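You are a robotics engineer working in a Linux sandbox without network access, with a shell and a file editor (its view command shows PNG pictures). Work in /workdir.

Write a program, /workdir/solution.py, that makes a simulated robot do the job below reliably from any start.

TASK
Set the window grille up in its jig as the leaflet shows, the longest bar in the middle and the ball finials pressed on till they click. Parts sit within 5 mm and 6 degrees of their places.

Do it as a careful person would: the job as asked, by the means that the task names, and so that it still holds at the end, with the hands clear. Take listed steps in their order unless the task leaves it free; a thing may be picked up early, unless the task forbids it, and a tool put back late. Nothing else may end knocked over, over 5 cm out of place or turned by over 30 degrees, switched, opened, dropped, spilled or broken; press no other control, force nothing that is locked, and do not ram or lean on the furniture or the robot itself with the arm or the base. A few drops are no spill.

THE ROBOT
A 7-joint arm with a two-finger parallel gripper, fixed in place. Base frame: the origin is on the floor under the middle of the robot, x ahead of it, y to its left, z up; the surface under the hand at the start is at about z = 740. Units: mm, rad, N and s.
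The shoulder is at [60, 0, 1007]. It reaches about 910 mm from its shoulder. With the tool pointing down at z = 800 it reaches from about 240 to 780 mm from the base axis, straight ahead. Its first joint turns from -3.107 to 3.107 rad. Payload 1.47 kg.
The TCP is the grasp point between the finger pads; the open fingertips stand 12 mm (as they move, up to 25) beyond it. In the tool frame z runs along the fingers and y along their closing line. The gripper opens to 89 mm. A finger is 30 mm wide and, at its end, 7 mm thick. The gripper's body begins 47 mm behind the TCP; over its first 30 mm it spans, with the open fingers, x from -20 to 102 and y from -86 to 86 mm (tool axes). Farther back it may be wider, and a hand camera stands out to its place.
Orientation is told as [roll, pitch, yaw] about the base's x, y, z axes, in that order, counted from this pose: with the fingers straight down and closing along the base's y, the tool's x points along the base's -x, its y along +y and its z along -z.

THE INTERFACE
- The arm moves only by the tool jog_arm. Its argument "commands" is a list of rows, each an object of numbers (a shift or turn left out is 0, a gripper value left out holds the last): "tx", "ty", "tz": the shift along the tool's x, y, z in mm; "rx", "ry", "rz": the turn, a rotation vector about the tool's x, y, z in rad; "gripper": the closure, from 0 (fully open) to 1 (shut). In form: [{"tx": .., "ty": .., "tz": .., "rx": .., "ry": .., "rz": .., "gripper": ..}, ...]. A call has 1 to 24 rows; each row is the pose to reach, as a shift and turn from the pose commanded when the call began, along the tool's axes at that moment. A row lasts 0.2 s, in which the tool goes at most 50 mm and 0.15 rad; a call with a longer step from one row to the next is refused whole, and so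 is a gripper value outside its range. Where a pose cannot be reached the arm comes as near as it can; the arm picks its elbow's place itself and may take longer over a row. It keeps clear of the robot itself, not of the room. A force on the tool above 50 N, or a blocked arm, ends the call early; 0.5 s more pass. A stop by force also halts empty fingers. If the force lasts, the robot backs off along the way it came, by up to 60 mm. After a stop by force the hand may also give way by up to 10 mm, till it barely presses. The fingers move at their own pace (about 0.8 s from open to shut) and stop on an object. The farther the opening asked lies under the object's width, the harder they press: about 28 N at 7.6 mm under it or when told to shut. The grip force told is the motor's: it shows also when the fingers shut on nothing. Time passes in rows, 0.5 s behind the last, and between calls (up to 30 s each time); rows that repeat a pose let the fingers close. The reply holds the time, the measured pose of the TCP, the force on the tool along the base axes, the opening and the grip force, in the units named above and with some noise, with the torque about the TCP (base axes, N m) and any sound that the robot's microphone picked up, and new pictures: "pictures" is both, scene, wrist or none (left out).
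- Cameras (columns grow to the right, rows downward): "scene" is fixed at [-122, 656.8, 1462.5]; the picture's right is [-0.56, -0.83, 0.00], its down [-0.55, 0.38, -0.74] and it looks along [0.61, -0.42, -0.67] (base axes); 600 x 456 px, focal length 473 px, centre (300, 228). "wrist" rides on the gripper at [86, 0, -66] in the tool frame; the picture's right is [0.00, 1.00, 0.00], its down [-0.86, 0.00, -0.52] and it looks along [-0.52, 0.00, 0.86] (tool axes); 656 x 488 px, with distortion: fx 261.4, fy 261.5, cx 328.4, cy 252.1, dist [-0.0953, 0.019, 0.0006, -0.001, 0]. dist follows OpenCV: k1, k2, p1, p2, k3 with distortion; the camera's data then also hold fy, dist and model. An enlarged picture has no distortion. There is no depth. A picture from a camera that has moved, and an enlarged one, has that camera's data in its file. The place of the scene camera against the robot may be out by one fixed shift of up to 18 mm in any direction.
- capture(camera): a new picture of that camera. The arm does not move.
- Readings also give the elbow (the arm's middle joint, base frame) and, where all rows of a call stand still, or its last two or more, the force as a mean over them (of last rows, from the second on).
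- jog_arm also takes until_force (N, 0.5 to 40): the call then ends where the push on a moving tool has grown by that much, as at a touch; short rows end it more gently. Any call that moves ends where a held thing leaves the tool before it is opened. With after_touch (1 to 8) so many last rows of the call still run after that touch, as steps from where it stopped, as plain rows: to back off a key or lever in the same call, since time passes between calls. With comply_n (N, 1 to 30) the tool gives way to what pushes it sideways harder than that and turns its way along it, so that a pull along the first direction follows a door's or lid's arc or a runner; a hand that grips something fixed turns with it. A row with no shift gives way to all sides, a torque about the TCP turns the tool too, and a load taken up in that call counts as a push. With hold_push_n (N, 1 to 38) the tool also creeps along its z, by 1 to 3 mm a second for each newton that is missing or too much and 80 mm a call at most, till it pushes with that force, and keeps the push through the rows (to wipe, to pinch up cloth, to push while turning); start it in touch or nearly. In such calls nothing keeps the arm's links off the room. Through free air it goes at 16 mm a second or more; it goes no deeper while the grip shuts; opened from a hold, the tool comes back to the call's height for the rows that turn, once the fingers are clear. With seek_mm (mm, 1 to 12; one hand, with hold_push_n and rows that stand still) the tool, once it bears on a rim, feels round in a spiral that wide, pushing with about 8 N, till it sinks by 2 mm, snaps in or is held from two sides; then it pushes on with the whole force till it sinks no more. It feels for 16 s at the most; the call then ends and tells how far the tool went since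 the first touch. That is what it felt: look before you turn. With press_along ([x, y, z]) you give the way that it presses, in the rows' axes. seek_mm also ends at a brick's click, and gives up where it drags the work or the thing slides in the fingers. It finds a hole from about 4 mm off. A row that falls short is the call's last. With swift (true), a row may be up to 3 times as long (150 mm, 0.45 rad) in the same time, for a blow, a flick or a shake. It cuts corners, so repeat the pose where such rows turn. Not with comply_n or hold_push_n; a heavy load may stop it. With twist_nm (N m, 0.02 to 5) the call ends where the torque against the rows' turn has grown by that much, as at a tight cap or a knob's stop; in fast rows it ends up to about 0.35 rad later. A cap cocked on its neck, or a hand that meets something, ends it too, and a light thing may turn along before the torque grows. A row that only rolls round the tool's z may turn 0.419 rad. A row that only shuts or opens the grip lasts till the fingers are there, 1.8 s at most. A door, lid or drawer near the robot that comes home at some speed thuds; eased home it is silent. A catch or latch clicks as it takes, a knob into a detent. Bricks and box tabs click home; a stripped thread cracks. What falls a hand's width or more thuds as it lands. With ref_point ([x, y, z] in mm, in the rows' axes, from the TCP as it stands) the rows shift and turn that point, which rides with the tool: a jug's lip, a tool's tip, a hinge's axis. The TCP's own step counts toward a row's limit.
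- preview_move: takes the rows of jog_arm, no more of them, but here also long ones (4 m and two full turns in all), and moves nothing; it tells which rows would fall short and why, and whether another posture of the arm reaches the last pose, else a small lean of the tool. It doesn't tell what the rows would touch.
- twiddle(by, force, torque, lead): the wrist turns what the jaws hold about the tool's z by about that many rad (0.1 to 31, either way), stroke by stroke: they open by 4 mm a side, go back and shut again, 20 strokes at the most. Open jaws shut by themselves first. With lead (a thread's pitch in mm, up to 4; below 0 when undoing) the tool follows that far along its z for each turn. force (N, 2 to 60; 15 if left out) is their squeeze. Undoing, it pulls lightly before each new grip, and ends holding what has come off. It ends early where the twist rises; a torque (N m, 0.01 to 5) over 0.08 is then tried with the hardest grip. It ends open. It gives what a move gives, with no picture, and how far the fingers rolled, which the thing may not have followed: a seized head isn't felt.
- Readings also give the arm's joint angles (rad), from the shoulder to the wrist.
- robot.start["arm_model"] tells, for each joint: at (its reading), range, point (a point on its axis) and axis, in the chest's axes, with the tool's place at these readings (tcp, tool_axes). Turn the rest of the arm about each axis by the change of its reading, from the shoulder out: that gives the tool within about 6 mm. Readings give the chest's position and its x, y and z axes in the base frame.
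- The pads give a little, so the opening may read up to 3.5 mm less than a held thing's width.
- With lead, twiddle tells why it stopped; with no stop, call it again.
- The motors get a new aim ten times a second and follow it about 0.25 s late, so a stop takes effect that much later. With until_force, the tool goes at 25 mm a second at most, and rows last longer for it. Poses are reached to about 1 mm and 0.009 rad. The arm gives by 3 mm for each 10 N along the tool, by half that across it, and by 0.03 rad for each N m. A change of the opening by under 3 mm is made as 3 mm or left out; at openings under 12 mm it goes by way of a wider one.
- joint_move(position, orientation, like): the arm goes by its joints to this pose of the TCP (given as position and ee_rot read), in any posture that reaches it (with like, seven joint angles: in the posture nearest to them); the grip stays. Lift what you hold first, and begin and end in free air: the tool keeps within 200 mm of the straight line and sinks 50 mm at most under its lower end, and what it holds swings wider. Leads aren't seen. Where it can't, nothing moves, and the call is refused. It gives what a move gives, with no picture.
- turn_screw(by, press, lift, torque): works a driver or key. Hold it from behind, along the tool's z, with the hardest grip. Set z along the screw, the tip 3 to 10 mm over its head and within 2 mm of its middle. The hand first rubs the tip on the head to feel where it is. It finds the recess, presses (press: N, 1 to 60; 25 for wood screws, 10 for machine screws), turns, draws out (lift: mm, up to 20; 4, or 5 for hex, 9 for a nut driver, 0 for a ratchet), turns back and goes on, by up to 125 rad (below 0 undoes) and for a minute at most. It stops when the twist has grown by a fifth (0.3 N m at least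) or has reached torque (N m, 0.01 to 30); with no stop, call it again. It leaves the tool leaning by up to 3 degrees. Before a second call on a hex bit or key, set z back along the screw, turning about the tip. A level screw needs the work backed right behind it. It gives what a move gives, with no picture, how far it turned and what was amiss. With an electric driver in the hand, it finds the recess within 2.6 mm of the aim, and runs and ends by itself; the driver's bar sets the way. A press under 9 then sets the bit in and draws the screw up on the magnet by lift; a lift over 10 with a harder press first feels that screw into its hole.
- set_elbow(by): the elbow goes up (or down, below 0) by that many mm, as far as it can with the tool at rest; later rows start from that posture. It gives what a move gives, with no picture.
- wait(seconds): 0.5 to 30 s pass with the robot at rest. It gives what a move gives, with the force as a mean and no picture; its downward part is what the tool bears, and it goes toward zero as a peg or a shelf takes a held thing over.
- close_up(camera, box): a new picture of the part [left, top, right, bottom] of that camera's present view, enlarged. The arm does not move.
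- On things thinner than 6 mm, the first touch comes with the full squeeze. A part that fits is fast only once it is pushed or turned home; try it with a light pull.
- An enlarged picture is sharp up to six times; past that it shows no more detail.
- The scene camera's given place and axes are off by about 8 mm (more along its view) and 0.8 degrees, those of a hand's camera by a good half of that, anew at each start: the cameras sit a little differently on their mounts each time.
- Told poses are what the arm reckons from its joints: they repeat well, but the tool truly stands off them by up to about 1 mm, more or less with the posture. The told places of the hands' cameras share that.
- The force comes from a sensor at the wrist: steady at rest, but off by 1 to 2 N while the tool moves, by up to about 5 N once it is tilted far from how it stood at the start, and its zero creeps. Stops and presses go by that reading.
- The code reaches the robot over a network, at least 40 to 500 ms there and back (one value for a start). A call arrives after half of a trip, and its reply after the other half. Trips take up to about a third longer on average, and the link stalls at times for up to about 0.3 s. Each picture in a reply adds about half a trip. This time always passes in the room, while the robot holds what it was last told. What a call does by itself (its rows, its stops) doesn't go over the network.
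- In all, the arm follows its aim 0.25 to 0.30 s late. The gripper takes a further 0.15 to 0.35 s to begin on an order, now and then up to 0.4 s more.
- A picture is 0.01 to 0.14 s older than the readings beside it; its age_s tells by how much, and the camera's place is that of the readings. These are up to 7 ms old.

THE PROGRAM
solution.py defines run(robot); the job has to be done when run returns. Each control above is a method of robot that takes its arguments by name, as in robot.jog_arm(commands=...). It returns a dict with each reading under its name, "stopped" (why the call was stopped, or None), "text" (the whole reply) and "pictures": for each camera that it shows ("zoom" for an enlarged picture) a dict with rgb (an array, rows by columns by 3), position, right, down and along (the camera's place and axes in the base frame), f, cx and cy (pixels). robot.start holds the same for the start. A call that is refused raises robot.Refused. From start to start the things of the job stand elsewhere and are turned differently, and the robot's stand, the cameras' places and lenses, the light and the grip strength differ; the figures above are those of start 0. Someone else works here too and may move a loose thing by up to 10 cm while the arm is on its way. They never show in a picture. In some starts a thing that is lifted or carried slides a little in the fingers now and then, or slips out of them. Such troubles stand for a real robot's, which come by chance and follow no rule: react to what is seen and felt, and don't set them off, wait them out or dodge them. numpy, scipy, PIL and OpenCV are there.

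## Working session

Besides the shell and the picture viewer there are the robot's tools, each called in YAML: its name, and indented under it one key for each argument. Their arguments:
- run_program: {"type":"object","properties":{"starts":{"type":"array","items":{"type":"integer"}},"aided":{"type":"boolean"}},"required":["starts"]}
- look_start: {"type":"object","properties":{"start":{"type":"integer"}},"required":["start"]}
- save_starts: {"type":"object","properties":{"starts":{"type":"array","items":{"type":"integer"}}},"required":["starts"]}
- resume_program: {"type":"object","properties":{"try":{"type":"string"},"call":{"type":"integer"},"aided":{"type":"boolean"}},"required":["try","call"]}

Start 0 reads:
t: 0.0
position: [409.7, 215.3, 1022.5]
ee_rot: [0.0, 0.0, 0.002]
force: [0.0, 0.0, 0.0]
moment: [0.0, 0.0, 0.0]
opening: 88.8
gripper_force: 0.0
joint angles: [0.96, -0.244, -0.368, 2.119, -0.093, 1.253, -2.512]
elbow: [61.9, -29.9, 1303.0]
chest position: [-0.1, -0.1, 1007.0]
chest axes: [[1.0, 0.0002, 0.0], [-0.0002, 1.0, 0.0], [0.0, 0.0, 1.0]]
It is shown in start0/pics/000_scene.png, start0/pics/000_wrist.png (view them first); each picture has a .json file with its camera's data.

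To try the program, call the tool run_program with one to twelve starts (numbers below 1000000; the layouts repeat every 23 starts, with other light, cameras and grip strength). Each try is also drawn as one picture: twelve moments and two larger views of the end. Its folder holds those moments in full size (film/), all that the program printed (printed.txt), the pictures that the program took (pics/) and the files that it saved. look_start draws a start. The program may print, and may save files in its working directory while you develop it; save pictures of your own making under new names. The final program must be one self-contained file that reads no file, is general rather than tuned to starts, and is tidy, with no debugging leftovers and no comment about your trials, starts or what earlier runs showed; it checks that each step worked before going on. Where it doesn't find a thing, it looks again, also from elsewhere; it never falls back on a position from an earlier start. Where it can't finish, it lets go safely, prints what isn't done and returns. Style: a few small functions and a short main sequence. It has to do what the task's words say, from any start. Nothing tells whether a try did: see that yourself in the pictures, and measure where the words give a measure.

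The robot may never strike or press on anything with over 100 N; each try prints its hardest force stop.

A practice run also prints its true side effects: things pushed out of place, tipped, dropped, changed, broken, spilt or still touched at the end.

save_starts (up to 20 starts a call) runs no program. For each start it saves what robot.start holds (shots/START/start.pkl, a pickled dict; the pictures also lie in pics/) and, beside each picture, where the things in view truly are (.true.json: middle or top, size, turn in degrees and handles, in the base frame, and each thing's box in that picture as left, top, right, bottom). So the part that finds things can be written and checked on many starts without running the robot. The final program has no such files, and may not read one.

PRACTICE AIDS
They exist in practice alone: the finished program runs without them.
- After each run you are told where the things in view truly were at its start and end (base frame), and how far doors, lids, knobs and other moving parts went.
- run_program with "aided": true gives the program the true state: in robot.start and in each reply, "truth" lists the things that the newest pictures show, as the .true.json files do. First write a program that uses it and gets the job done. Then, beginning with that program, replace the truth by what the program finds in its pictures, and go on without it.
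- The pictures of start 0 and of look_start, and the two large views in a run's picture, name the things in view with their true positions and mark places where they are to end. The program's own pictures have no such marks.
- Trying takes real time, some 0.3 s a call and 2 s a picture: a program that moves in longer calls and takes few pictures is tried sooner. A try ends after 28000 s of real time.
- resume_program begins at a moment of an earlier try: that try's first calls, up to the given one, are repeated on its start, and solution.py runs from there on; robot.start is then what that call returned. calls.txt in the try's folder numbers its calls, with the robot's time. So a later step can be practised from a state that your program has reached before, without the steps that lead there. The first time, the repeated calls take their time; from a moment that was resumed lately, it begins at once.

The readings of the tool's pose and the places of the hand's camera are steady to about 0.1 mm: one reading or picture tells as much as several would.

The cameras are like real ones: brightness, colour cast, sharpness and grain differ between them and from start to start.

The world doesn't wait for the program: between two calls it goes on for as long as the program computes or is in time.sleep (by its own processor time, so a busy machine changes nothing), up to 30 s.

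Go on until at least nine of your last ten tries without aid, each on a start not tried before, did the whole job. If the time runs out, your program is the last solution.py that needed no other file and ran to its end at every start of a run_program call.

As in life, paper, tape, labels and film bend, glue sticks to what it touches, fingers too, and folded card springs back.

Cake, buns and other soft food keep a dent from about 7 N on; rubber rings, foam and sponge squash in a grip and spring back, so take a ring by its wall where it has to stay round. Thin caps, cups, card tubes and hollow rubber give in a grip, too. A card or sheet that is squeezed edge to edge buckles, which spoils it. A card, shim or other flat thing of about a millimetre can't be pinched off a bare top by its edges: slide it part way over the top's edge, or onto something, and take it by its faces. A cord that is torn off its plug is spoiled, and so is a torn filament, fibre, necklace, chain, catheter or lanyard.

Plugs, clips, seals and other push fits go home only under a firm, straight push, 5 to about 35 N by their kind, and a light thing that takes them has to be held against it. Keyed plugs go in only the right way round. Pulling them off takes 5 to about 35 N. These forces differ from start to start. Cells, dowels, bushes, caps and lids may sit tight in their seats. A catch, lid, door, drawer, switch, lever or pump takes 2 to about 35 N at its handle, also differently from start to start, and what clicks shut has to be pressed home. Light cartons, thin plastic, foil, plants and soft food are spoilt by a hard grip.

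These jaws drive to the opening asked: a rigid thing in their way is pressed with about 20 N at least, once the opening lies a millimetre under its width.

```bash
cd /workdir; ls -laR . | head -50; cat start0/pics/*.json; nproc; free -g; python3 -c "import cv2, scipy, numpy; print(cv2.__version__, scipy.__version__, numpy.__version__)"; python3 --version
```

```text
.:
total 16
drwxr-xr-x  4 agent agent 4096 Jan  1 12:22 .
drwxr-xr-x 22 root  root  4096 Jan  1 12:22 ..
drwxr-xr-x  2 agent agent 4096 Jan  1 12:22 pics
drwxr-xr-x  3 agent agent 4096 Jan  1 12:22 start0

./pics:
total 8
drwxr-xr-x 2 agent agent 4096 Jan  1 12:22 .
drwxr-xr-x 4 agent agent 4096 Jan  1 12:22 ..

./start0:
total 12
drwxr-xr-x 3 agent agent 4096 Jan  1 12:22 .
drwxr-xr-x 4 agent agent 4096 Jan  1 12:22 ..
drwxr-xr-x 2 agent agent 4096 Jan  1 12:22 pics

./start0/pics:
total 952
drwxr-xr-x 2 agent agent   4096 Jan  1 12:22 .
drwxr-xr-x 3 agent agent   4096 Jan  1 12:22 ..
-rw-r--r-- 1 agent agent    196 Jan  1  1970 000_scene.json
-rw-r--r-- 1 agent agent 459235 Jan  1  1970 000_scene.png
-rw-r--r-- 1 agent agent    271 Jan  1  1970 000_wrist.json
-rw-r--r-- 1 agent agent 492478 Jan  1  1970 000_wrist.png
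{"position": [-122.0, 656.8, 1462.5], "right": [-0.561, -0.8278, 0.0], "down": [-0.5548, 0.376, -0.7421], "along": [0.6143, -0.4164, -0.6702], "f": 473.3, "cx": 300.0, "cy": 228.0, "age_s": 0.104}{"position": [323.2, 215.6, 1088.5], "right": [-0.0023, 1.0, -0.0012], "down": [0.8557, 0.0026, 0.5175], "along": [0.5175, 0.0002, -0.8557], "f": 261.4, "cx": 328.4, "cy": 252.1, "fy": 261.5, "dist": [-0.0953, 0.019, 0.0006, -0.001, 0], "model": "radial", "age_s": 0.032}2
               total        used        free      shared  buff/cache   available
Mem:               3           0           3           0           0           3
Swap:              0           0           0
4.12.0 1.16.1 2.3.5
Python 3.13.15
```

View /workdir/start0/pics/000_scene.png

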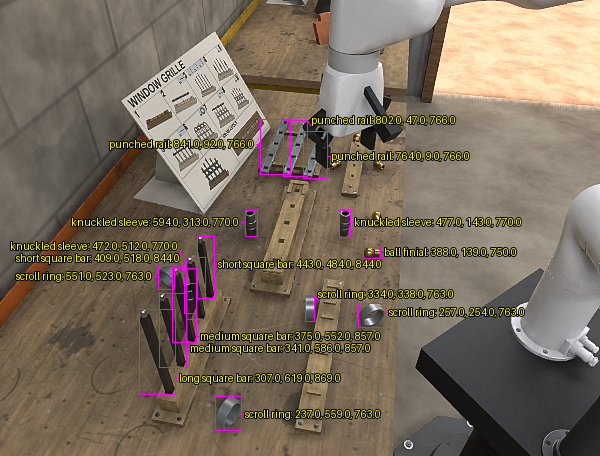

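View /workdir/start0/pics/000_wrist.png

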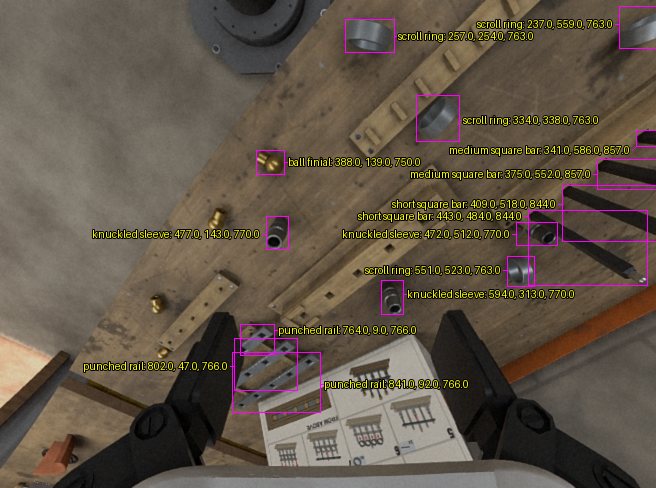

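save_starts:
  starts: [0,1,2,3,4,5,6,7,8,9,10,11]

```text
shots/0: start.pkl, pics/000_scene.true.json, pics/000_wrist.true.json
shots/1: start.pkl, pics/000_scene.true.json, pics/000_wrist.true.json
shots/2: start.pkl, pics/000_scene.true.json, pics/000_wrist.true.json
shots/3: start.pkl, pics/000_scene.true.json, pics/000_wrist.true.json
shots/4: start.pkl, pics/000_scene.true.json, pics/000_wrist.true.json
shots/5: start.pkl, pics/000_scene.true.json, pics/000_wrist.true.json
shots/6: start.pkl, pics/000_scene.true.json, pics/000_wrist.true.json
shots/7: start.pkl, pics/000_scene.true.json, pics/000_wrist.true.json
shots/8: start.pkl, pics/000_scene.true.json, pics/000_wrist.true.json
shots/9: start.pkl, pics/000_scene.true.json, pics/000_wrist.true.json
shots/10: start.pkl, pics/000_scene.true.json, pics/000_wrist.true.json
shots/11: start.pkl, pics/000_scene.true.json, pics/000_wrist.true.json
```

```bash
cd /workdir; cat > solution.py <<'EOF'
import numpy as np, pickle
def run(robot):
    s = robot.start
    for k,v in s.items():
        if k not in ('pictures',): print(k, v)
    r = robot.close_up(camera='scene', box=[115,25,275,215])
    print(r['text'])
    print({k:(v if k!='rgb' else v.shape) for k,v in r['pictures']['zoom'].items()})
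    robot.close_up(camera='scene', box=[120,30,220,130])
    robot.close_up(camera='scene', box=[170,60,270,160])
    robot.close_up(camera='scene', box=[150,110,250,210])
    robot.close_up(camera='scene', box=[230,100,400,230])
    robot.close_up(camera='scene', box=[220,170,400,310])
    robot.close_up(camera='scene', box=[120,220,280,440])
    robot.close_up(camera='scene', box=[260,260,420,440])
    robot.close_up(camera='wrist', box=[250,320,490,488])
EOF
```

```text
(no output)
```

run_program:
  starts: [0]
  aided: true

```text
start 0: the program ran to its end; ended at 4 s after 9 calls; force stops 0; side effects: none; picture: runs/002_start0/film.png
truly, at the start (base frame, mm): punched rail middle [764.0, 9.0, 766.0], turned -46.0 degrees; punched rail middle [802.0, 47.0, 766.0], turned -46.0 degrees; punched rail middle [841.0, 92.0, 766.0], turned -45.0 degrees; short square bar middle [443.0, 484.0, 844.0], turned -45.0 degrees; medium square bar middle [341.0, 586.0, 857.0], turned -45.0 degrees; long square bar middle [307.0, 619.0, 869.0], turned -45.0 degrees; medium square bar middle [375.0, 552.0, 857.0], turned -45.0 degrees; short square bar middle [409.0, 518.0, 844.0], turned -45.0 degrees; knuckled sleeve middle [472.0, 512.0, 770.0], turned 99.0 degrees; knuckled sleeve middle [594.0, 313.0, 770.0], turned 32.0 degrees; knuckled sleeve middle [477.0, 143.0, 770.0], turned -172.0 degrees; scroll ring middle [237.0, 559.0, 763.0], turned -65.0 degrees; scroll ring middle [334.0, 338.0, 763.0], turned 146.0 degrees; scroll ring middle [551.0, 523.0, 763.0], turned 19.0 degrees; scroll ring middle [257.0, 254.0, 763.0], turned 78.0 degrees; ball finial middle [388.0, 139.0, 750.0], turned 171.0 degrees
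truly, at the end (base frame, mm): punched rail middle [764.0, 9.0, 766.0], turned -46.0 degrees; punched rail middle [802.0, 47.0, 766.0], turned -46.0 degrees; punched rail middle [841.0, 92.0, 766.0], turned -45.0 degrees; short square bar middle [443.0, 484.0, 844.0], turned -45.0 degrees; medium square bar middle [341.0, 586.0, 857.0], turned -45.0 degrees; long square bar middle [307.0, 619.0, 869.0], turned -45.0 degrees; medium square bar middle [375.0, 552.0, 857.0], turned -45.0 degrees; short square bar middle [409.0, 518.0, 844.0], turned -45.0 degrees; knuckled sleeve middle [472.0, 512.0, 770.0], turned 99.0 degrees; knuckled sleeve middle [594.0, 313.0, 770.0], turned 32.0 degrees; knuckled sleeve middle [477.0, 143.0, 770.0], turned -172.0 degrees; scroll ring middle [237.0, 559.0, 763.0], turned -65.0 degrees; scroll ring middle [334.0, 338.0, 763.0], turned 146.0 degrees; scroll ring middle [551.0, 523.0, 763.0], turned 19.0 degrees; scroll ring middle [257.0, 254.0, 763.0], turned 78.0 degrees; ball finial middle [388.0, 139.0, 750.0], turned 171.0 degrees
: 'medium square bar', 'centre': [375.0, 552.0, 857.0], 'size': [10.0, 10.0, 206.0], 'yaw': -45.0, 'tilt': 0, 'foot_top_z': [754.0, 960.0]}, {'name': 'short square bar', 'centre': [409.0, 518.0, 844.0], 'size': [10.0, 10.0, 181.0], 'yaw': -45.0, 'tilt': 0, 'foot_top_z': [754.0, 935.0]}, {'name': 'knuckled sleeve', 'centre': [472.0, 512.0, 770.0], 'size': [25.0, 25.0, 60.0], 'yaw': 99.0, 'tilt': 0, 'foot_top_z': [740.0, 800.0]}, {'name': 'knuckled sleeve', 'centre': [594.0, 313.0, 770.0], 'size': [25.0, 25.0, 60.0], 'yaw': 32.0, 'tilt': 0, 'foot_top_z': [740.0, 800.0]}, {'name': 'knuckled sleeve', 'centre': [477.0, 143.0, 770.0], 'size': [25.0, 25.0, 60.0], 'yaw': -172.0, 'tilt': 0, 'foot_top_z': [740.0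, 800.0]}, {'name': 'scroll ring', 'centre': [237.0, 559.0, 763.0], 'size': [46.0, 16.0, 46.0], 'yaw': -65.0, 'tilt': 0, 'foot_top_z': [740.0, 786.0]}, {'name': 'scroll ring', 'centre': [334.0, 338.0, 763.0], 'size': [46.0, 16.0, 46.0], 'yaw': 146.0, 'tilt': 0, 'foot_top_z': [740.0, 786.0]}, {'name': 'scroll ring', 'centre': [551.0, 523.0, 763.0], 'size': [46.0, 16.0, 46.0], 'yaw': 19.0, 'tilt': 0, 'foot_top_z': [740.0, 786.0]}, {'name': 'scroll ring', 'centre': [257.0, 254.0, 763.0], 'size': [46.0, 16.0, 46.0], 'yaw': 78.0, 'tilt': 0, 'foot_top_z': [740.0, 786.0]}, {'name': 'ball finial', 'centre': [388.0, 139.0, 750.0], 'size': [23.0, 23.0, 34.0], 'yaw': 171.0, 'tilt': 84, 'foot_top_z': [735.0, 766.0]}]
arm_model {'at': [0.96063, -0.24435, -0.36826, 2.11918, -0.09215, 1.2528, -2.51153], 'range': [[-3.05433, 3.05433], [-2.02458, 2.05949], [-3.05433, 3.05433], [-0.05236, 3.15905], [-3.05433, 3.05433], [-1.65806, 3.10669], [-3.05433, 3.05433]], 'point': [[60.0, 0.0, 0.0], [60.0, 0.0, 0.0], [19.4, -58.1, 284.3], [62.1, -30.0, 296.1], [348.4, 170.4, 262.2], [348.4, 170.4, 262.2], [409.8, 215.2, 165.2]], 'axis': [[0.0, 0.0, 1.0], [-0.8195, 0.5731, 0.0], [-0.1387, -0.1983, 0.9703], [-0.5643, 0.8209, 0.0871], [0.7668, 0.5603, -0.3131], [-0.5901, 0.8073, -0.0003], [-0.0002, -0.0005, -1.0]], 'slides': [False, False, False, False, False, False, False], 'tcp': [409.7, 215.2, 15.4], 'tool_axes': [[-1.0, -0.0011, 0.0002], [-0.0011, 1.0, -0.0005], [-0.0002, -0.0005, -1.0]]}
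2.40 times; it has an f, cx and cy of its own
{'position': array([-122. ,  656.8, 1462.5]), 'right': array([-0.561 , -0.8278,  0.    ]), 'down': array([-0.5548,  0.376 , -0.7421]), 'along': array([ 0.6143, -0.4164, -0.6702]), 'f': 1136.0, 'cx': 552.0, 'cy': 487.2, 'age_s': 0.074, 'rgb': (456, 600, 3)}
```

```bash
cd /workdir; ls -R runs | head -60; cat runs/002_start0/printed.txt | cut -c1-1500; cat runs/002_start0/calls.txt; cat shots/0/pics/000_scene.true.json
```

```text
runs:
002_start0

runs/002_start0:
calls.txt
film
film.png
pics
printed.txt
solution.py

runs/002_start0/film:
00_0s.png
01_0s.png
02_0s.png
03_0s.png
04_0s.png
05_0s.png
06_4s.png
07_4s.png
08_4s.png
09_4s.png
10_4s.png
11_4s.png

runs/002_start0/pics:
000_scene.json
000_scene.png
000_wrist.json
000_wrist.png
001_zoom.json
001_zoom.png
002_zoom.json
002_zoom.png
003_zoom.json
003_zoom.png
004_zoom.json
004_zoom.png
005_zoom.json
005_zoom.png
006_zoom.json
006_zoom.png
007_zoom.json
007_zoom.png
008_zoom.json
008_zoom.png
009_zoom.json
009_zoom.png
stopped None
text t: 0.0
position: [409.7, 215.3, 1022.5]
ee_rot: [0.0, 0.0, 0.002]
force: [0.0, 0.0, 0.0]
moment: [0.0, 0.0, 0.0]
opening: 88.8
gripper_force: 0.0
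joint angles: [0.96, -0.244, -0.368, 2.119, -0.093, 1.253, -2.512]
elbow: [61.9, -29.9, 1303.0]
chest position: [-0.1, -0.1, 1007.0]
chest axes: [[1.0, 0.0002, 0.0], [-0.0002, 1.0, 0.0], [0.0, 0.0, 1.0]]
t 0.0
position [409.7, 215.3, 1022.5]
ee_rot [0.0, 0.0, 0.002]
force [0.0, 0.0, 0.0]
moment [0.0, 0.0, 0.0]
opening 88.8
gripper_force 0.0
joint angles [0.96, -0.244, -0.368, 2.119, -0.093, 1.253, -2.512]
elbow [61.9, -29.9, 1303.0]
chest position [-0.1, -0.1, 1007.0]
chest axes [[1.0, 0.0002, 0.0], [-0.0002, 1.0, 0.0], [0.0, 0.0, 1.0]]
truth [{'name': 'punched rail', 'centre': [764.0, 9.0, 766.0], 'size': [270.0, 22.0, 8.0], 'yaw': -46.0, 'tilt': 0, 'foot_top_z': [762.0, 770.0]}, {'name': 'punched rail', 'centre': [802.0, 47.0, 766.0], 'size': [270.0, 22.0, 8.0], 'yaw': -46.0, 'tilt': 0, 'foot_top_z': [762.0, 770.0]}, {'name': 'punched rail', 'centre': [841.0, 92.0, 766.0], 'size': [270.0, 22.0, 8.0], 'yaw': -45.0, 'tilt': 0, 'foot_top_z': [762.0, 770.0]}, {'name': 'short square bar', 'centre': [443.0, 484.0, 844.0], 'size': [10.0, 10.0, 181.0], 'yaw': -45.0, 'tilt': 0, 'foot_top_z': [754.0, 935.0]}, {'name': 'medium square bar', 'centre': [341.0, 586.0, 857.0], 'size': [10.0, 10.0, 206.0], 'yaw': -45.0, 'tilt': 0, 'foot_top_z': [754.0, 960.0]}, {'name': 'long square bar', 'centre': [307.0, 619.0, 869.0], 'size': [10.0, 10.0, 231.0], 'yaw': -45.0, 'tilt': 0, 'foot_top_z': [754.0, 985.0]}, {'name': 'medium square bar', 'centre': [375.0, 552.0, 857.0], 'size': [10.0, 10.0, 206.0], 'yaw': -45.0, 'tilt': 0, 'foot_top_z': [754.0, 960.0]}, {'name': 'short square bar', 'centre': [409.0, 518.0, 844.0], 'size': [10.0, 10.0, 181.0], 'yaw': -45.0, 'tilt': 0, 'foot_top_z': [754.0, 935.0]}, {'name': 'knuckled sleeve', 'centre': [472.0, 512.0, 770.0], 'size': [25.0, 25.0, 60.0], 'yaw':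 99.0, 'tilt': 0, 'foot_top_z': [740.0, 800.0]}, {'name': 'knuckled sleeve', 'centre': [594.0, 313.0, 770.0], 'size': [25.0, 25.0, 60.0], 'yaw': 32.0, 'tilt': 0, 'foot_top_z': [740.0, 800.0]}, {'name': 'knuckled sleeve', 'centre': [477.0, 1
arm_model {'at': [0.96063, -0.24435, -0.36826, 2.11918, -0.09215, 1.2528, -2.51153], 'range': [[-3.05433, 3.05433], [-2.02458, 2.05949], [-3.05433, 3.05433], [-0.05236, 3.15905], [-3.05433, 3.05433], [-1.65806, 3.10669], [-3.05433, 3.05433]], 'point': [[60.0, 0.0, 0.0], [60.0, 0.0, 0.0], [19.4, -58.1, 284.3], [62.1, -30.0, 296.1], [348.4, 170.4, 262.2], [348.4, 170.4, 262.2], [409.8, 215.2, 165.2]], 'axis': [[0.0, 0.0, 1.0], [-0.8195, 0.5731, 0.0], [-0.1387, -0.1983, 0.9703], [-0.5643, 0.8209, 0.0871], [0.7668, 0.5603, -0.3131], [-0.5901, 0.8073, -0.0003], [-0.0002, -0.0005, -1.0]], 'slides': [False, False, False, False, False, False, False], 'tcp': [409.7, 215.2, 15.4], 'tool_axes': [[-1.0, -0.0011, 0.0002], [-0.0011, 1.0, -0.0005], [-0.0002, -0.0005, -1.0]]}
2.40 times; it has an f, cx and cy of its own
{'position': array([-122. ,  656.8, 1462.5]), 'right': array([-0.561 , -0.8278,  0.    ]), 'down': array([-0.5548,  0.376 , -0.7421]), 'along': array([ 0.6143, -0.4164, -0.6702]), 'f': 1136.0, 'cx': 552.0, 'cy': 487.2, 'age_s': 0.074, 'rgb': (456, 600, 3)}
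1 0.2 s close_up
2 0.6 s close_up
3 1.0 s close_up
4 1.5 s close_up
5 1.9 s close_up
6 2.4 s close_up
7 2.9 s close_up
8 3.4 s close_up
9 3.8 s close_up
{"time_s": 0.0, "things": [{"name": "punched rail", "centre": [764.0, 9.0, 766.0], "size": [270.0, 22.0, 8.0], "yaw": -46.0, "tilt": 0, "foot_top_z": [762.0, 770.0], "box": [303, 131, 327, 178]}, {"name": "punched rail", "centre": [802.0, 47.0, 766.0], "size": [270.0, 22.0, 8.0], "yaw": -46.0, "tilt": 0, "foot_top_z": [762.0, 770.0], "box": [283, 120, 307, 176]}, {"name": "punched rail", "centre": [841.0, 92.0, 766.0], "size": [270.0, 22.0, 8.0], "yaw": -45.0, "tilt": 0, "foot_top_z": [762.0, 770.0], "box": [260, 119, 290, 174]}, {"name": "short square bar", "centre": [443.0, 484.0, 844.0], "size": [10.0, 10.0, 181.0], "yaw": -45.0, "tilt": 0, "foot_top_z": [754.0, 935.0], "box": [197, 236, 214, 298]}, {"name": "medium square bar", "centre": [341.0, 586.0, 857.0], "size": [10.0, 10.0, 206.0], "yaw": -45.0, "tilt": 0, "foot_top_z": [754.0, 960.0], "box": [159, 293, 186, 367]}, {"name": "long square bar", "centre": [307.0, 619.0, 869.0], "size": [10.0, 10.0, 231.0], "yaw": -45.0, "tilt": 0, "foot_top_z": [754.0, 985.0], "box": [139, 309, 175, 394]}, {"name": "medium square bar", "centre": [375.0, 552.0, 857.0], "size": [10.0, 10.0, 206.0], "yaw": -45.0, "tilt": 0, "foot_top_z": [754.0, 960.0], "box": [172, 268, 196, 342]}, {"name": "short square bar", "centre": [409.0, 518.0, 844.0], "size": [10.0, 10.0, 181.0], "yaw": -45.0, "tilt": 0, "foot_top_z": [754.0, 935.0], "box": [186, 257, 205, 319]}, {"name": "knuckled sleeve", "centre": [472.0, 512.0, 770.0], "size": [25.0, 25.0, 60.0], "yaw": 99.0, "tilt": 0, "foot_top_z": [740.0, 800.0], "box": [184, 283, 196, 313]}, {"name": "knuckled sleeve", "centre": [594.0, 313.0, 770.0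], "size": [25.0, 25.0, 60.0], "yaw": 32.0, "tilt": 0, "foot_top_z": [740.0, 800.0], "box": [245, 210, 257, 236]}, {"name": "knuckled sleeve", "centre": [477.0, 143.0, 770.0], "size": [25.0, 25.0, 60.0], "yaw": -172.0, "tilt": 0, "foot_top_z": [740.0, 800.0], "box": [339, 210, 350, 237]}, {"name": "scroll ring", "centre": [237.0, 559.0, 763.0], "size": [46.0, 16.0, 46.0], "yaw": -65.0, "tilt": 0, "foot_top_z": [740.0, 786.0], "box": [215, 396, 241, 430]}, {"name": "scroll ring", "centre": [334.0, 338.0, 763.0], "size": [46.0, 16.0, 46.0], "yaw": 146.0, "tilt": 0, "foot_top_z": [740.0, 786.0], "box": [305, 295, 314, 321]}, {"name": "scroll ring", "centre": [551.0, 523.0, 763.0], "size": [46.0, 16.0, 46.0], "yaw": 19.0, "tilt": 0, "foot_top_z": [740.0, 786.0], "box": [158, 265, 174, 289]}, {"name": "scroll ring", "centre": [257.0, 254.0, 763.0], "size": [46.0, 16.0, 46.0], "yaw": 78.0, "tilt": 0, "foot_top_z": [740.0, 786.0], "box": [358, 303, 385, 327]}, {"name": "ball finial", "centre": [388.0, 139.0, 750.0], "size": [23.0, 23.0, 34.0], "yaw": 171.0, "tilt": 84, "foot_top_z": [735.0, 766.0], "box": [363, 247, 380, 258]}]}
```

View /workdir/runs/002_start0/film.png

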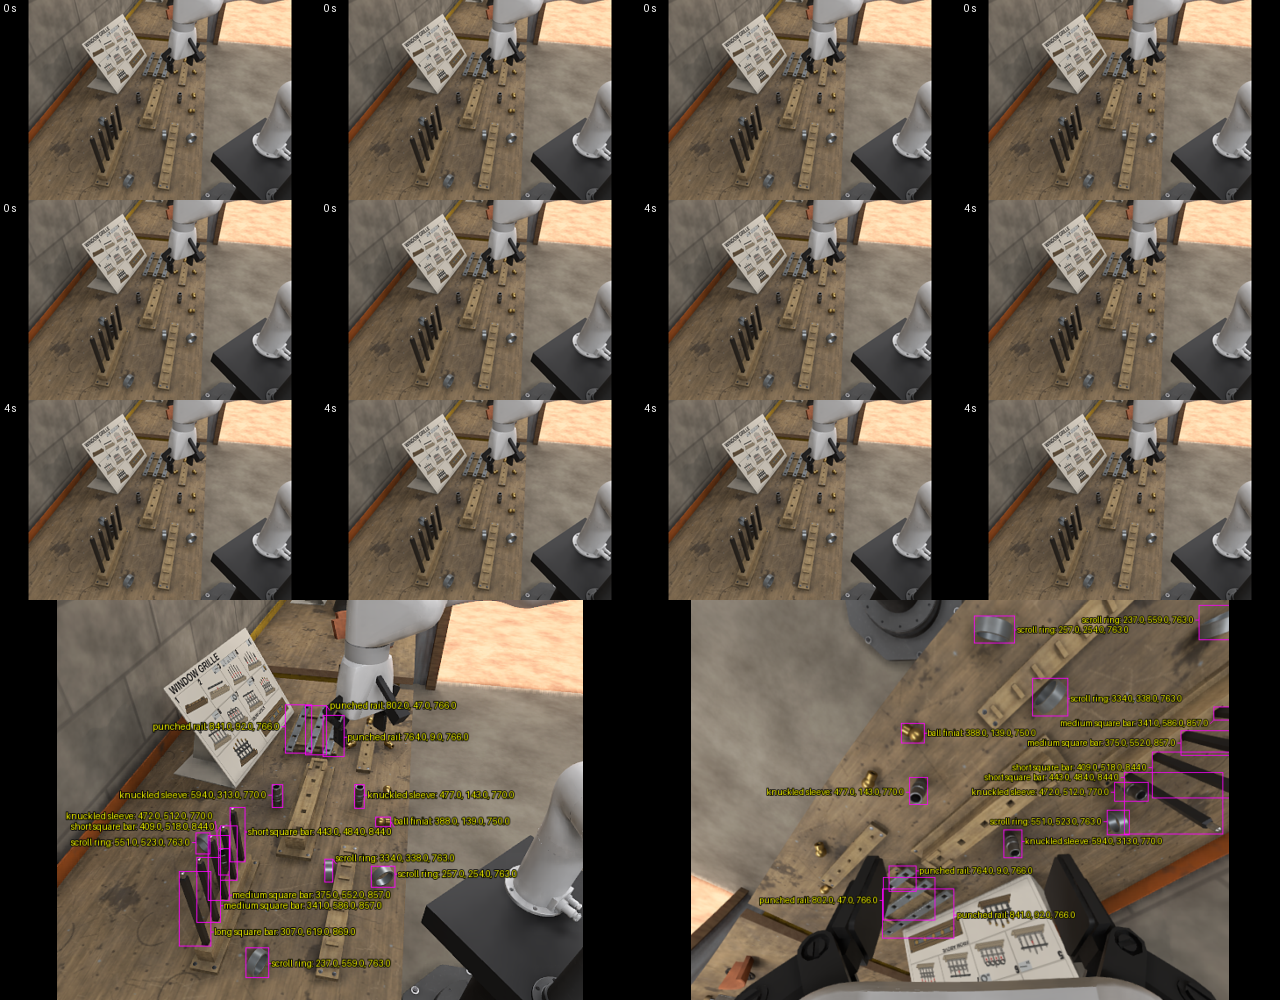

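```bash
cd /workdir; cat > mont.py <<'EOF'
import sys
from PIL import Image, ImageDraw
def mont(files, out, cols=2, scale=1.0):
    ims=[Image.open(f).convert('RGB') for f in files]
    if scale!=1: ims=[i.resize((int(i.width*scale),int(i.height*scale)),Image.LANCZOS) for i in ims]
    w=max(i.width for i in ims); h=max(i.height for i in ims)
    rows=(len(ims)+cols-1)//cols
    M=Image.new('RGB',(w*cols,h*rows))
    d=ImageDraw.Draw(M)
    for k,i in enumerate(ims):
        M.paste(i,((k%cols)*w,(k//cols)*h)); d.text(((k%cols)*w+3,(k//cols)*h+3),'/'.join(files[k].split('/')[-3:]),fill=(255,255,0))
    M.save(out)
if __name__=='__main__':
    mont(sys.argv[4:],sys.argv[1],int(sys.argv[2]),float(sys.argv[3]))
EOF
mkdir -p v; python3 mont.py v/a.png 2 1 runs/002_start0/pics/00[1-4]_zoom.png; python3 mont.py v/b.png 2 1 runs/002_start0/pics/00[5-9]_zoom.png
```

```text
(no output)
```

View /workdir/v/a.png

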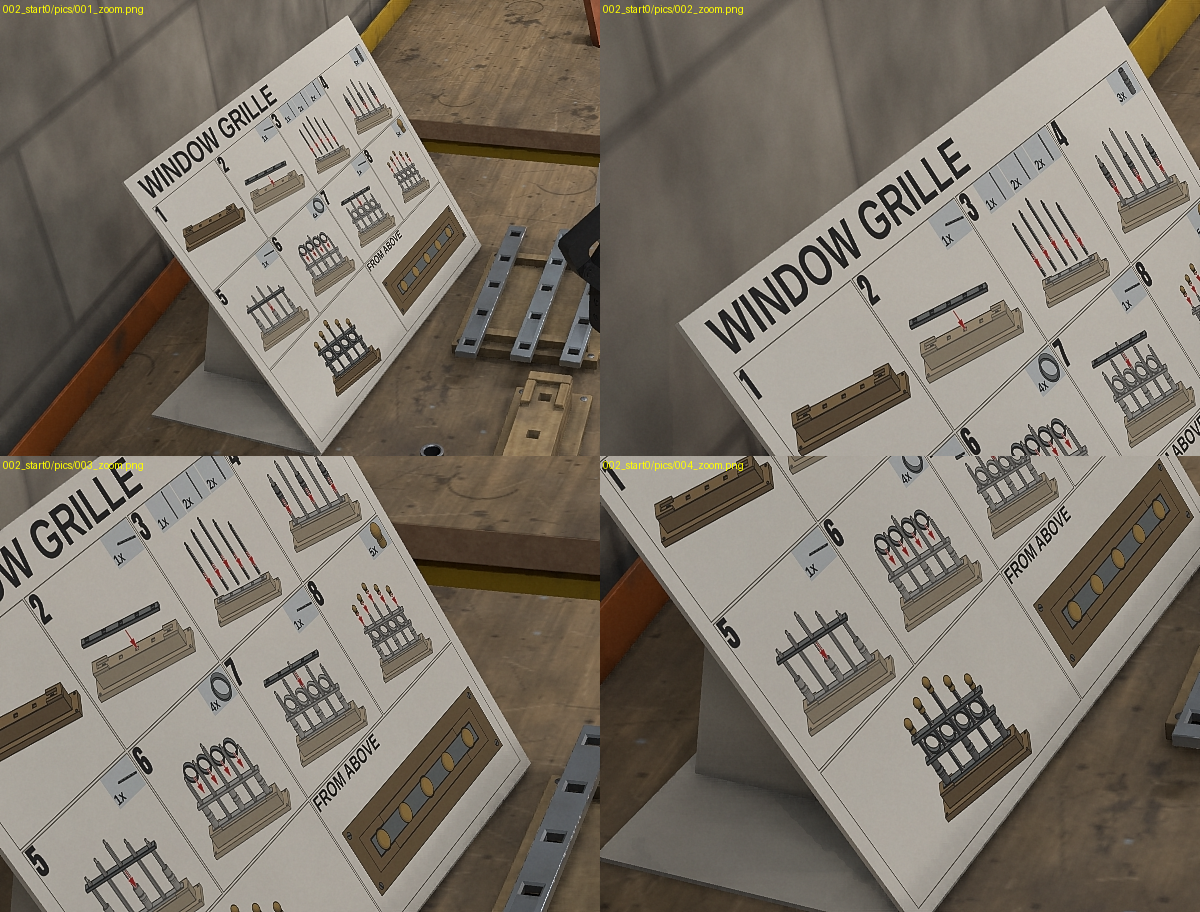

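View /workdir/v/b.png

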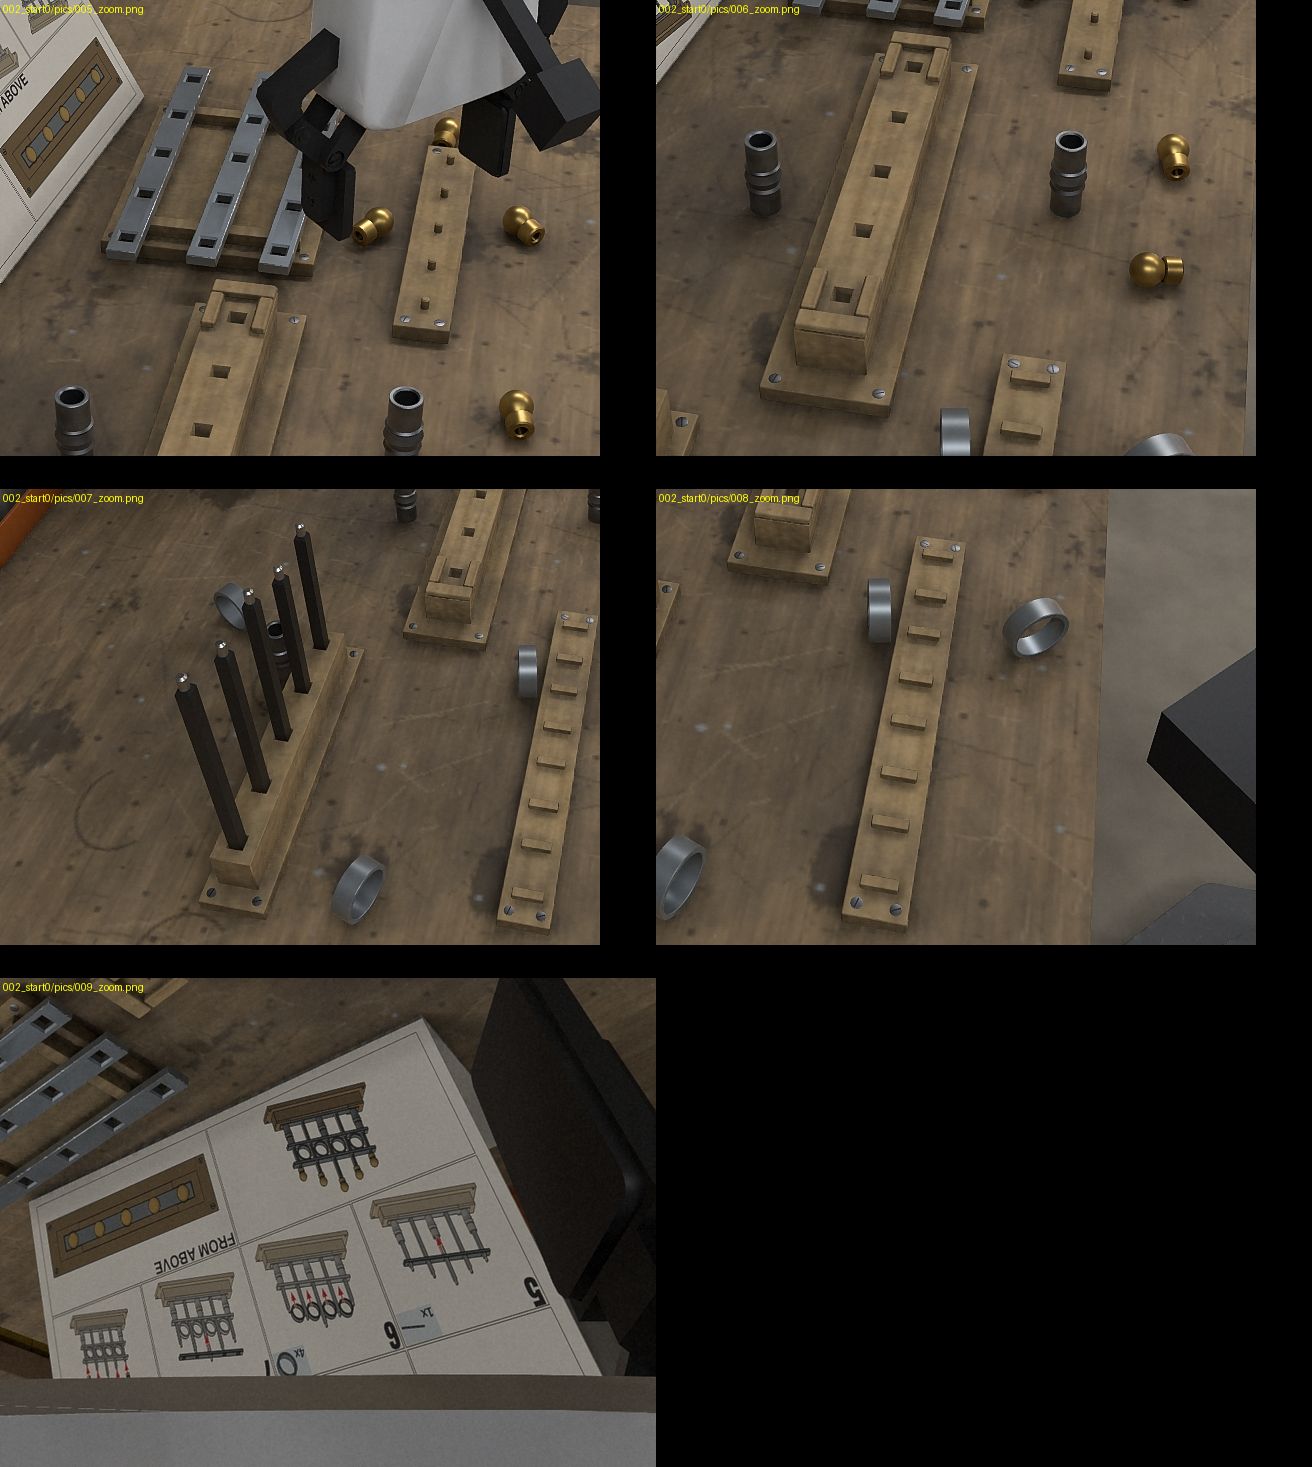

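```bash
cd /workdir; python3 mont.py v/a.png 3 1 shots/{1,2,3,4,5,6}/pics/000_scene.png; python3 mont.py v/b.png 3 1 shots/{7,8,9,10,11}/pics/000_scene.png; cat > showtruth.py <<'EOF'
import json,sys,pickle
for s in sys.argv[1:]:
    st=pickle.load(open(f'shots/{s}/start.pkl','rb'))
    print('START',s,st['position'],st['ee_rot'],st['chest position'], st['pictures']['scene']['position'], st['pictures']['scene']['f'], st['pictures']['wrist']['f'], st['pictures']['wrist']['rgb'].shape)
    seen=[]
    for c in ('scene','wrist'):
        for t in json.load(open(f'shots/{s}/pics/000_{c}.true.json'))['things']:
            k=(t['name'],t['centre'],t['size'],t['yaw'],t['tilt'])
            if k not in seen: seen.append(k)
    for k in sorted(seen): print('  ',*k)
EOF
python3 showtruth.py 1 2 3 4 5
```

```text
START 1 [227.4, 433.5, 1066.0] [0.0, 0.0, 0.0] [0.1, -0.1, 1007.1] [ 734.8 -446.9 1479.1] 471.7 261.4 (488, 656, 3)
   ball finial [449.0, 395.0, 763.0] [23.0, 23.0, 34.0] -66.0 84
   knuckled sleeve [41.0, 470.0, 770.0] [25.0, 25.0, 60.0] -49.0 0
   knuckled sleeve [175.0, 555.0, 770.0] [25.0, 25.0, 60.0] -141.0 0
   knuckled sleeve [262.0, 550.0, 770.0] [25.0, 25.0, 60.0] 62.0 0
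   long square bar [165.0, 761.0, 869.0] [10.0, 10.0, 231.0] -45.0 0
   medium square bar [199.0, 727.0, 857.0] [10.0, 10.0, 206.0] -45.0 0
   medium square bar [233.0, 693.0, 857.0] [10.0, 10.0, 206.0] -45.0 0
   punched rail [622.0, 156.0, 766.0] [270.0, 22.0, 8.0] -45.0 0
   punched rail [661.0, 195.0, 766.0] [270.0, 22.0, 8.0] -45.0 0
   punched rail [700.0, 233.0, 766.0] [270.0, 22.0, 8.0] -45.0 0
   scroll ring [230.0, 470.0, 763.0] [46.0, 16.0, 46.0] 103.0 0
   scroll ring [241.0, 792.0, 748.0] [46.0, 16.0, 46.0] -30.0 90
   scroll ring [368.0, 498.0, 763.0] [46.0, 16.0, 46.0] -58.0 142
   scroll ring [450.0, 487.0, 763.0] [46.0, 16.0, 46.0] -156.0 0
   short square bar [267.0, 659.0, 844.0] [10.0, 10.0, 181.0] -45.0 0
   short square bar [301.0, 625.0, 844.0] [10.0, 10.0, 181.0] -45.0 0
START 2 [349.5, 305.9, 1101.5] [0.0, 0.0, 0.0] [0.1, 0.3, 1007.0] [ 106.1 -786.1 1438.3] 428.3 261.4 (488, 656, 3)
   ball finial [291.0, -143.0, 750.0] [23.0, 23.0, 34.0] -92.0 84
   knuckled sleeve [258.0, 197.0, 770.0] [25.0, 25.0, 60.0] 114.0 0
   knuckled sleeve [396.0, 206.0, 770.0] [25.0, 25.0, 60.0] -97.0 0
   knuckled sleeve [419.0, 312.0, 770.0] [25.0, 25.0, 60.0] -104.0 0
   long square bar [555.0, 371.0, 869.0] [10.0, 10.0, 231.0] -90.0 0
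   medium square bar [555.0, 275.0, 857.0] [10.0, 10.0, 206.0] -90.0 0
   medium square bar [555.0, 323.0, 857.0] [10.0, 10.0, 206.0] -90.0 0
   punched rail [443.0, -383.0, 766.0] [270.0, 22.0, 8.0] -88.0 0
   punched rail [497.0, -381.0, 766.0] [270.0, 22.0, 8.0] -92.0 0
   punched rail [552.0, -381.0, 766.0] [270.0, 22.0, 8.0] -92.0 0
   scroll ring [251.0, -202.0, 763.0] [46.0, 16.0, 46.0] -170.0 0
   scroll ring [427.0, 279.0, 763.0] [46.0, 16.0, 46.0] 98.0 4
   scroll ring [516.0, 105.0, 763.0] [46.0, 16.0, 46.0] -115.0 0
   scroll ring [552.0, 438.0, 763.0] [46.0, 16.0, 46.0] 150.0 0
   short square bar [555.0, 179.0, 844.0] [10.0, 10.0, 181.0] -90.0 0
   short square bar [555.0, 227.0, 844.0] [10.0, 10.0, 181.0] -90.0 0
START 3 [356.0, 362.6, 1031.9] [0.0, 0.0, 0.0] [0.0, 0.0, 1007.1] [ 729.3 -699.2 1453.3] 461.0 261.4 (488, 656, 3)
   ball finial [458.0, 184.0, 750.0] [23.0, 23.0, 34.0] 149.0 84
   knuckled sleeve [147.0, 375.0, 770.0] [25.0, 25.0, 60.0] -56.0 0
   knuckled sleeve [390.0, 328.0, 770.0] [25.0, 25.0, 60.0] 44.0 0
   knuckled sleeve [635.0, 408.0, 770.0] [25.0, 25.0, 60.0] -159.0 0
   long square bar [307.0, 619.0, 869.0] [10.0, 10.0, 231.0] -45.0 0
   medium square bar [341.0, 586.0, 857.0] [10.0, 10.0, 206.0] -45.0 0
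   medium square bar [375.0, 552.0, 857.0] [10.0, 10.0, 206.0] -45.0 0
   punched rail [764.0, 14.0, 766.0] [270.0, 22.0, 8.0] -45.0 0
   punched rail [802.0, 51.0, 766.0] [270.0, 22.0, 8.0] -46.0 0
   punched rail [841.0, 92.0, 766.0] [270.0, 22.0, 8.0] -45.0 0
   scroll ring [140.0, 557.0, 763.0] [46.0, 16.0, 46.0] -116.0 0
   scroll ring [242.0, 317.0, 763.0] [46.0, 16.0, 46.0] 50.0 0
   scroll ring [382.0, 122.0, 763.0] [46.0, 16.0, 46.0] 152.0 0
   scroll ring [396.0, 238.0, 763.0] [46.0, 16.0, 46.0] -62.0 0
   short square bar [409.0, 518.0, 844.0] [10.0, 10.0, 181.0] -45.0 0
   short square bar [443.0, 484.0, 844.0] [10.0, 10.0, 181.0] -45.0 0
START 4 [411.6, -340.0, 1044.7] [0.0, 0.0, 0.0] [-0.1, 0.0, 1006.9] [-134.8 -623.5 1400.7] 467.7 261.4 (488, 656, 3)
   ball finial [637.0, -251.0, 750.0] [23.0, 23.0, 34.0] -145.0 84
   knuckled sleeve [402.0, -92.0, 770.0] [25.0, 25.0, 60.0] -21.0 0
   knuckled sleeve [601.0, -14.0, 770.0] [25.0, 25.0, 60.0] -37.0 0
   knuckled sleeve [740.0, 55.0, 770.0] [25.0, 25.0, 60.0] 67.0 0
   long square bar [605.0, 321.0, 869.0] [10.0, 10.0, 231.0] -90.0 0
   medium square bar [605.0, 225.0, 857.0] [10.0, 10.0, 206.0] -90.0 0
   medium square bar [605.0, 273.0, 857.0] [10.0, 10.0, 206.0] -90.0 0
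   punched rail [500.0, -430.0, 766.0] [270.0, 22.0, 8.0] -90.0 0
   punched rail [560.0, -434.0, 766.0] [270.0, 22.0, 8.0] -89.0 0
   punched rail [610.0, -430.0, 766.0] [270.0, 22.0, 8.0] -90.0 0
   scroll ring [326.0, 313.0, 763.0] [46.0, 16.0, 46.0] -140.0 0
   scroll ring [430.0, 51.0, 763.0] [46.0, 16.0, 46.0] -71.0 0
   scroll ring [540.0, 102.0, 763.0] [46.0, 16.0, 46.0] 94.0 0
   scroll ring [553.0, 233.0, 763.0] [46.0, 16.0, 46.0] 78.0 0
   short square bar [605.0, 129.0, 844.0] [10.0, 10.0, 181.0] -90.0 0
   short square bar [605.0, 177.0, 844.0] [10.0, 10.0, 181.0] -90.0 0
START 5 [79.8, 431.6, 1111.9] [0.0, -0.002, 0.002] [0.1, 0.1, 1007.0] [  686.4 -1107.3  2130.8] 626.4 261.4 (488, 656, 3)
   ball finial [545.0, 352.0, 750.0] [23.0, 23.0, 34.0] -35.0 84
   knuckled sleeve [134.0, 436.0, 770.0] [25.0, 25.0, 60.0] -66.0 0
   knuckled sleeve [213.0, 530.0, 770.0] [25.0, 25.0, 60.0] -148.0 0
   knuckled sleeve [281.0, 510.0, 770.0] [25.0, 25.0, 60.0] 158.0 0
   long square bar [271.0, 655.0, 869.0] [10.0, 10.0, 231.0] -45.0 0
   medium square bar [305.0, 621.0, 857.0] [10.0, 10.0, 206.0] -45.0 0
   medium square bar [339.0, 587.0, 857.0] [10.0, 10.0, 206.0] -45.0 0
   punched rail [728.0, 50.0, 766.0] [270.0, 22.0, 8.0] -45.0 0
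   punched rail [767.0, 89.0, 766.0] [270.0, 22.0, 8.0] -45.0 0
   punched rail [808.0, 128.0, 766.0] [270.0, 22.0, 8.0] -48.0 0
   scroll ring [100.0, 523.0, 763.0] [46.0, 16.0, 46.0] 12.0 0
   scroll ring [175.0, 571.0, 763.0] [46.0, 16.0, 46.0] 139.0 0
   scroll ring [317.0, 370.0, 763.0] [46.0, 16.0, 46.0] -179.0 0
   scroll ring [362.0, 455.0, 763.0] [46.0, 16.0, 46.0] 27.0 0
   short square bar [373.0, 553.0, 844.0] [10.0, 10.0, 181.0] -45.0 0
   short square bar [407.0, 519.0, 844.0] [10.0, 10.0, 181.0] -45.0 0
```

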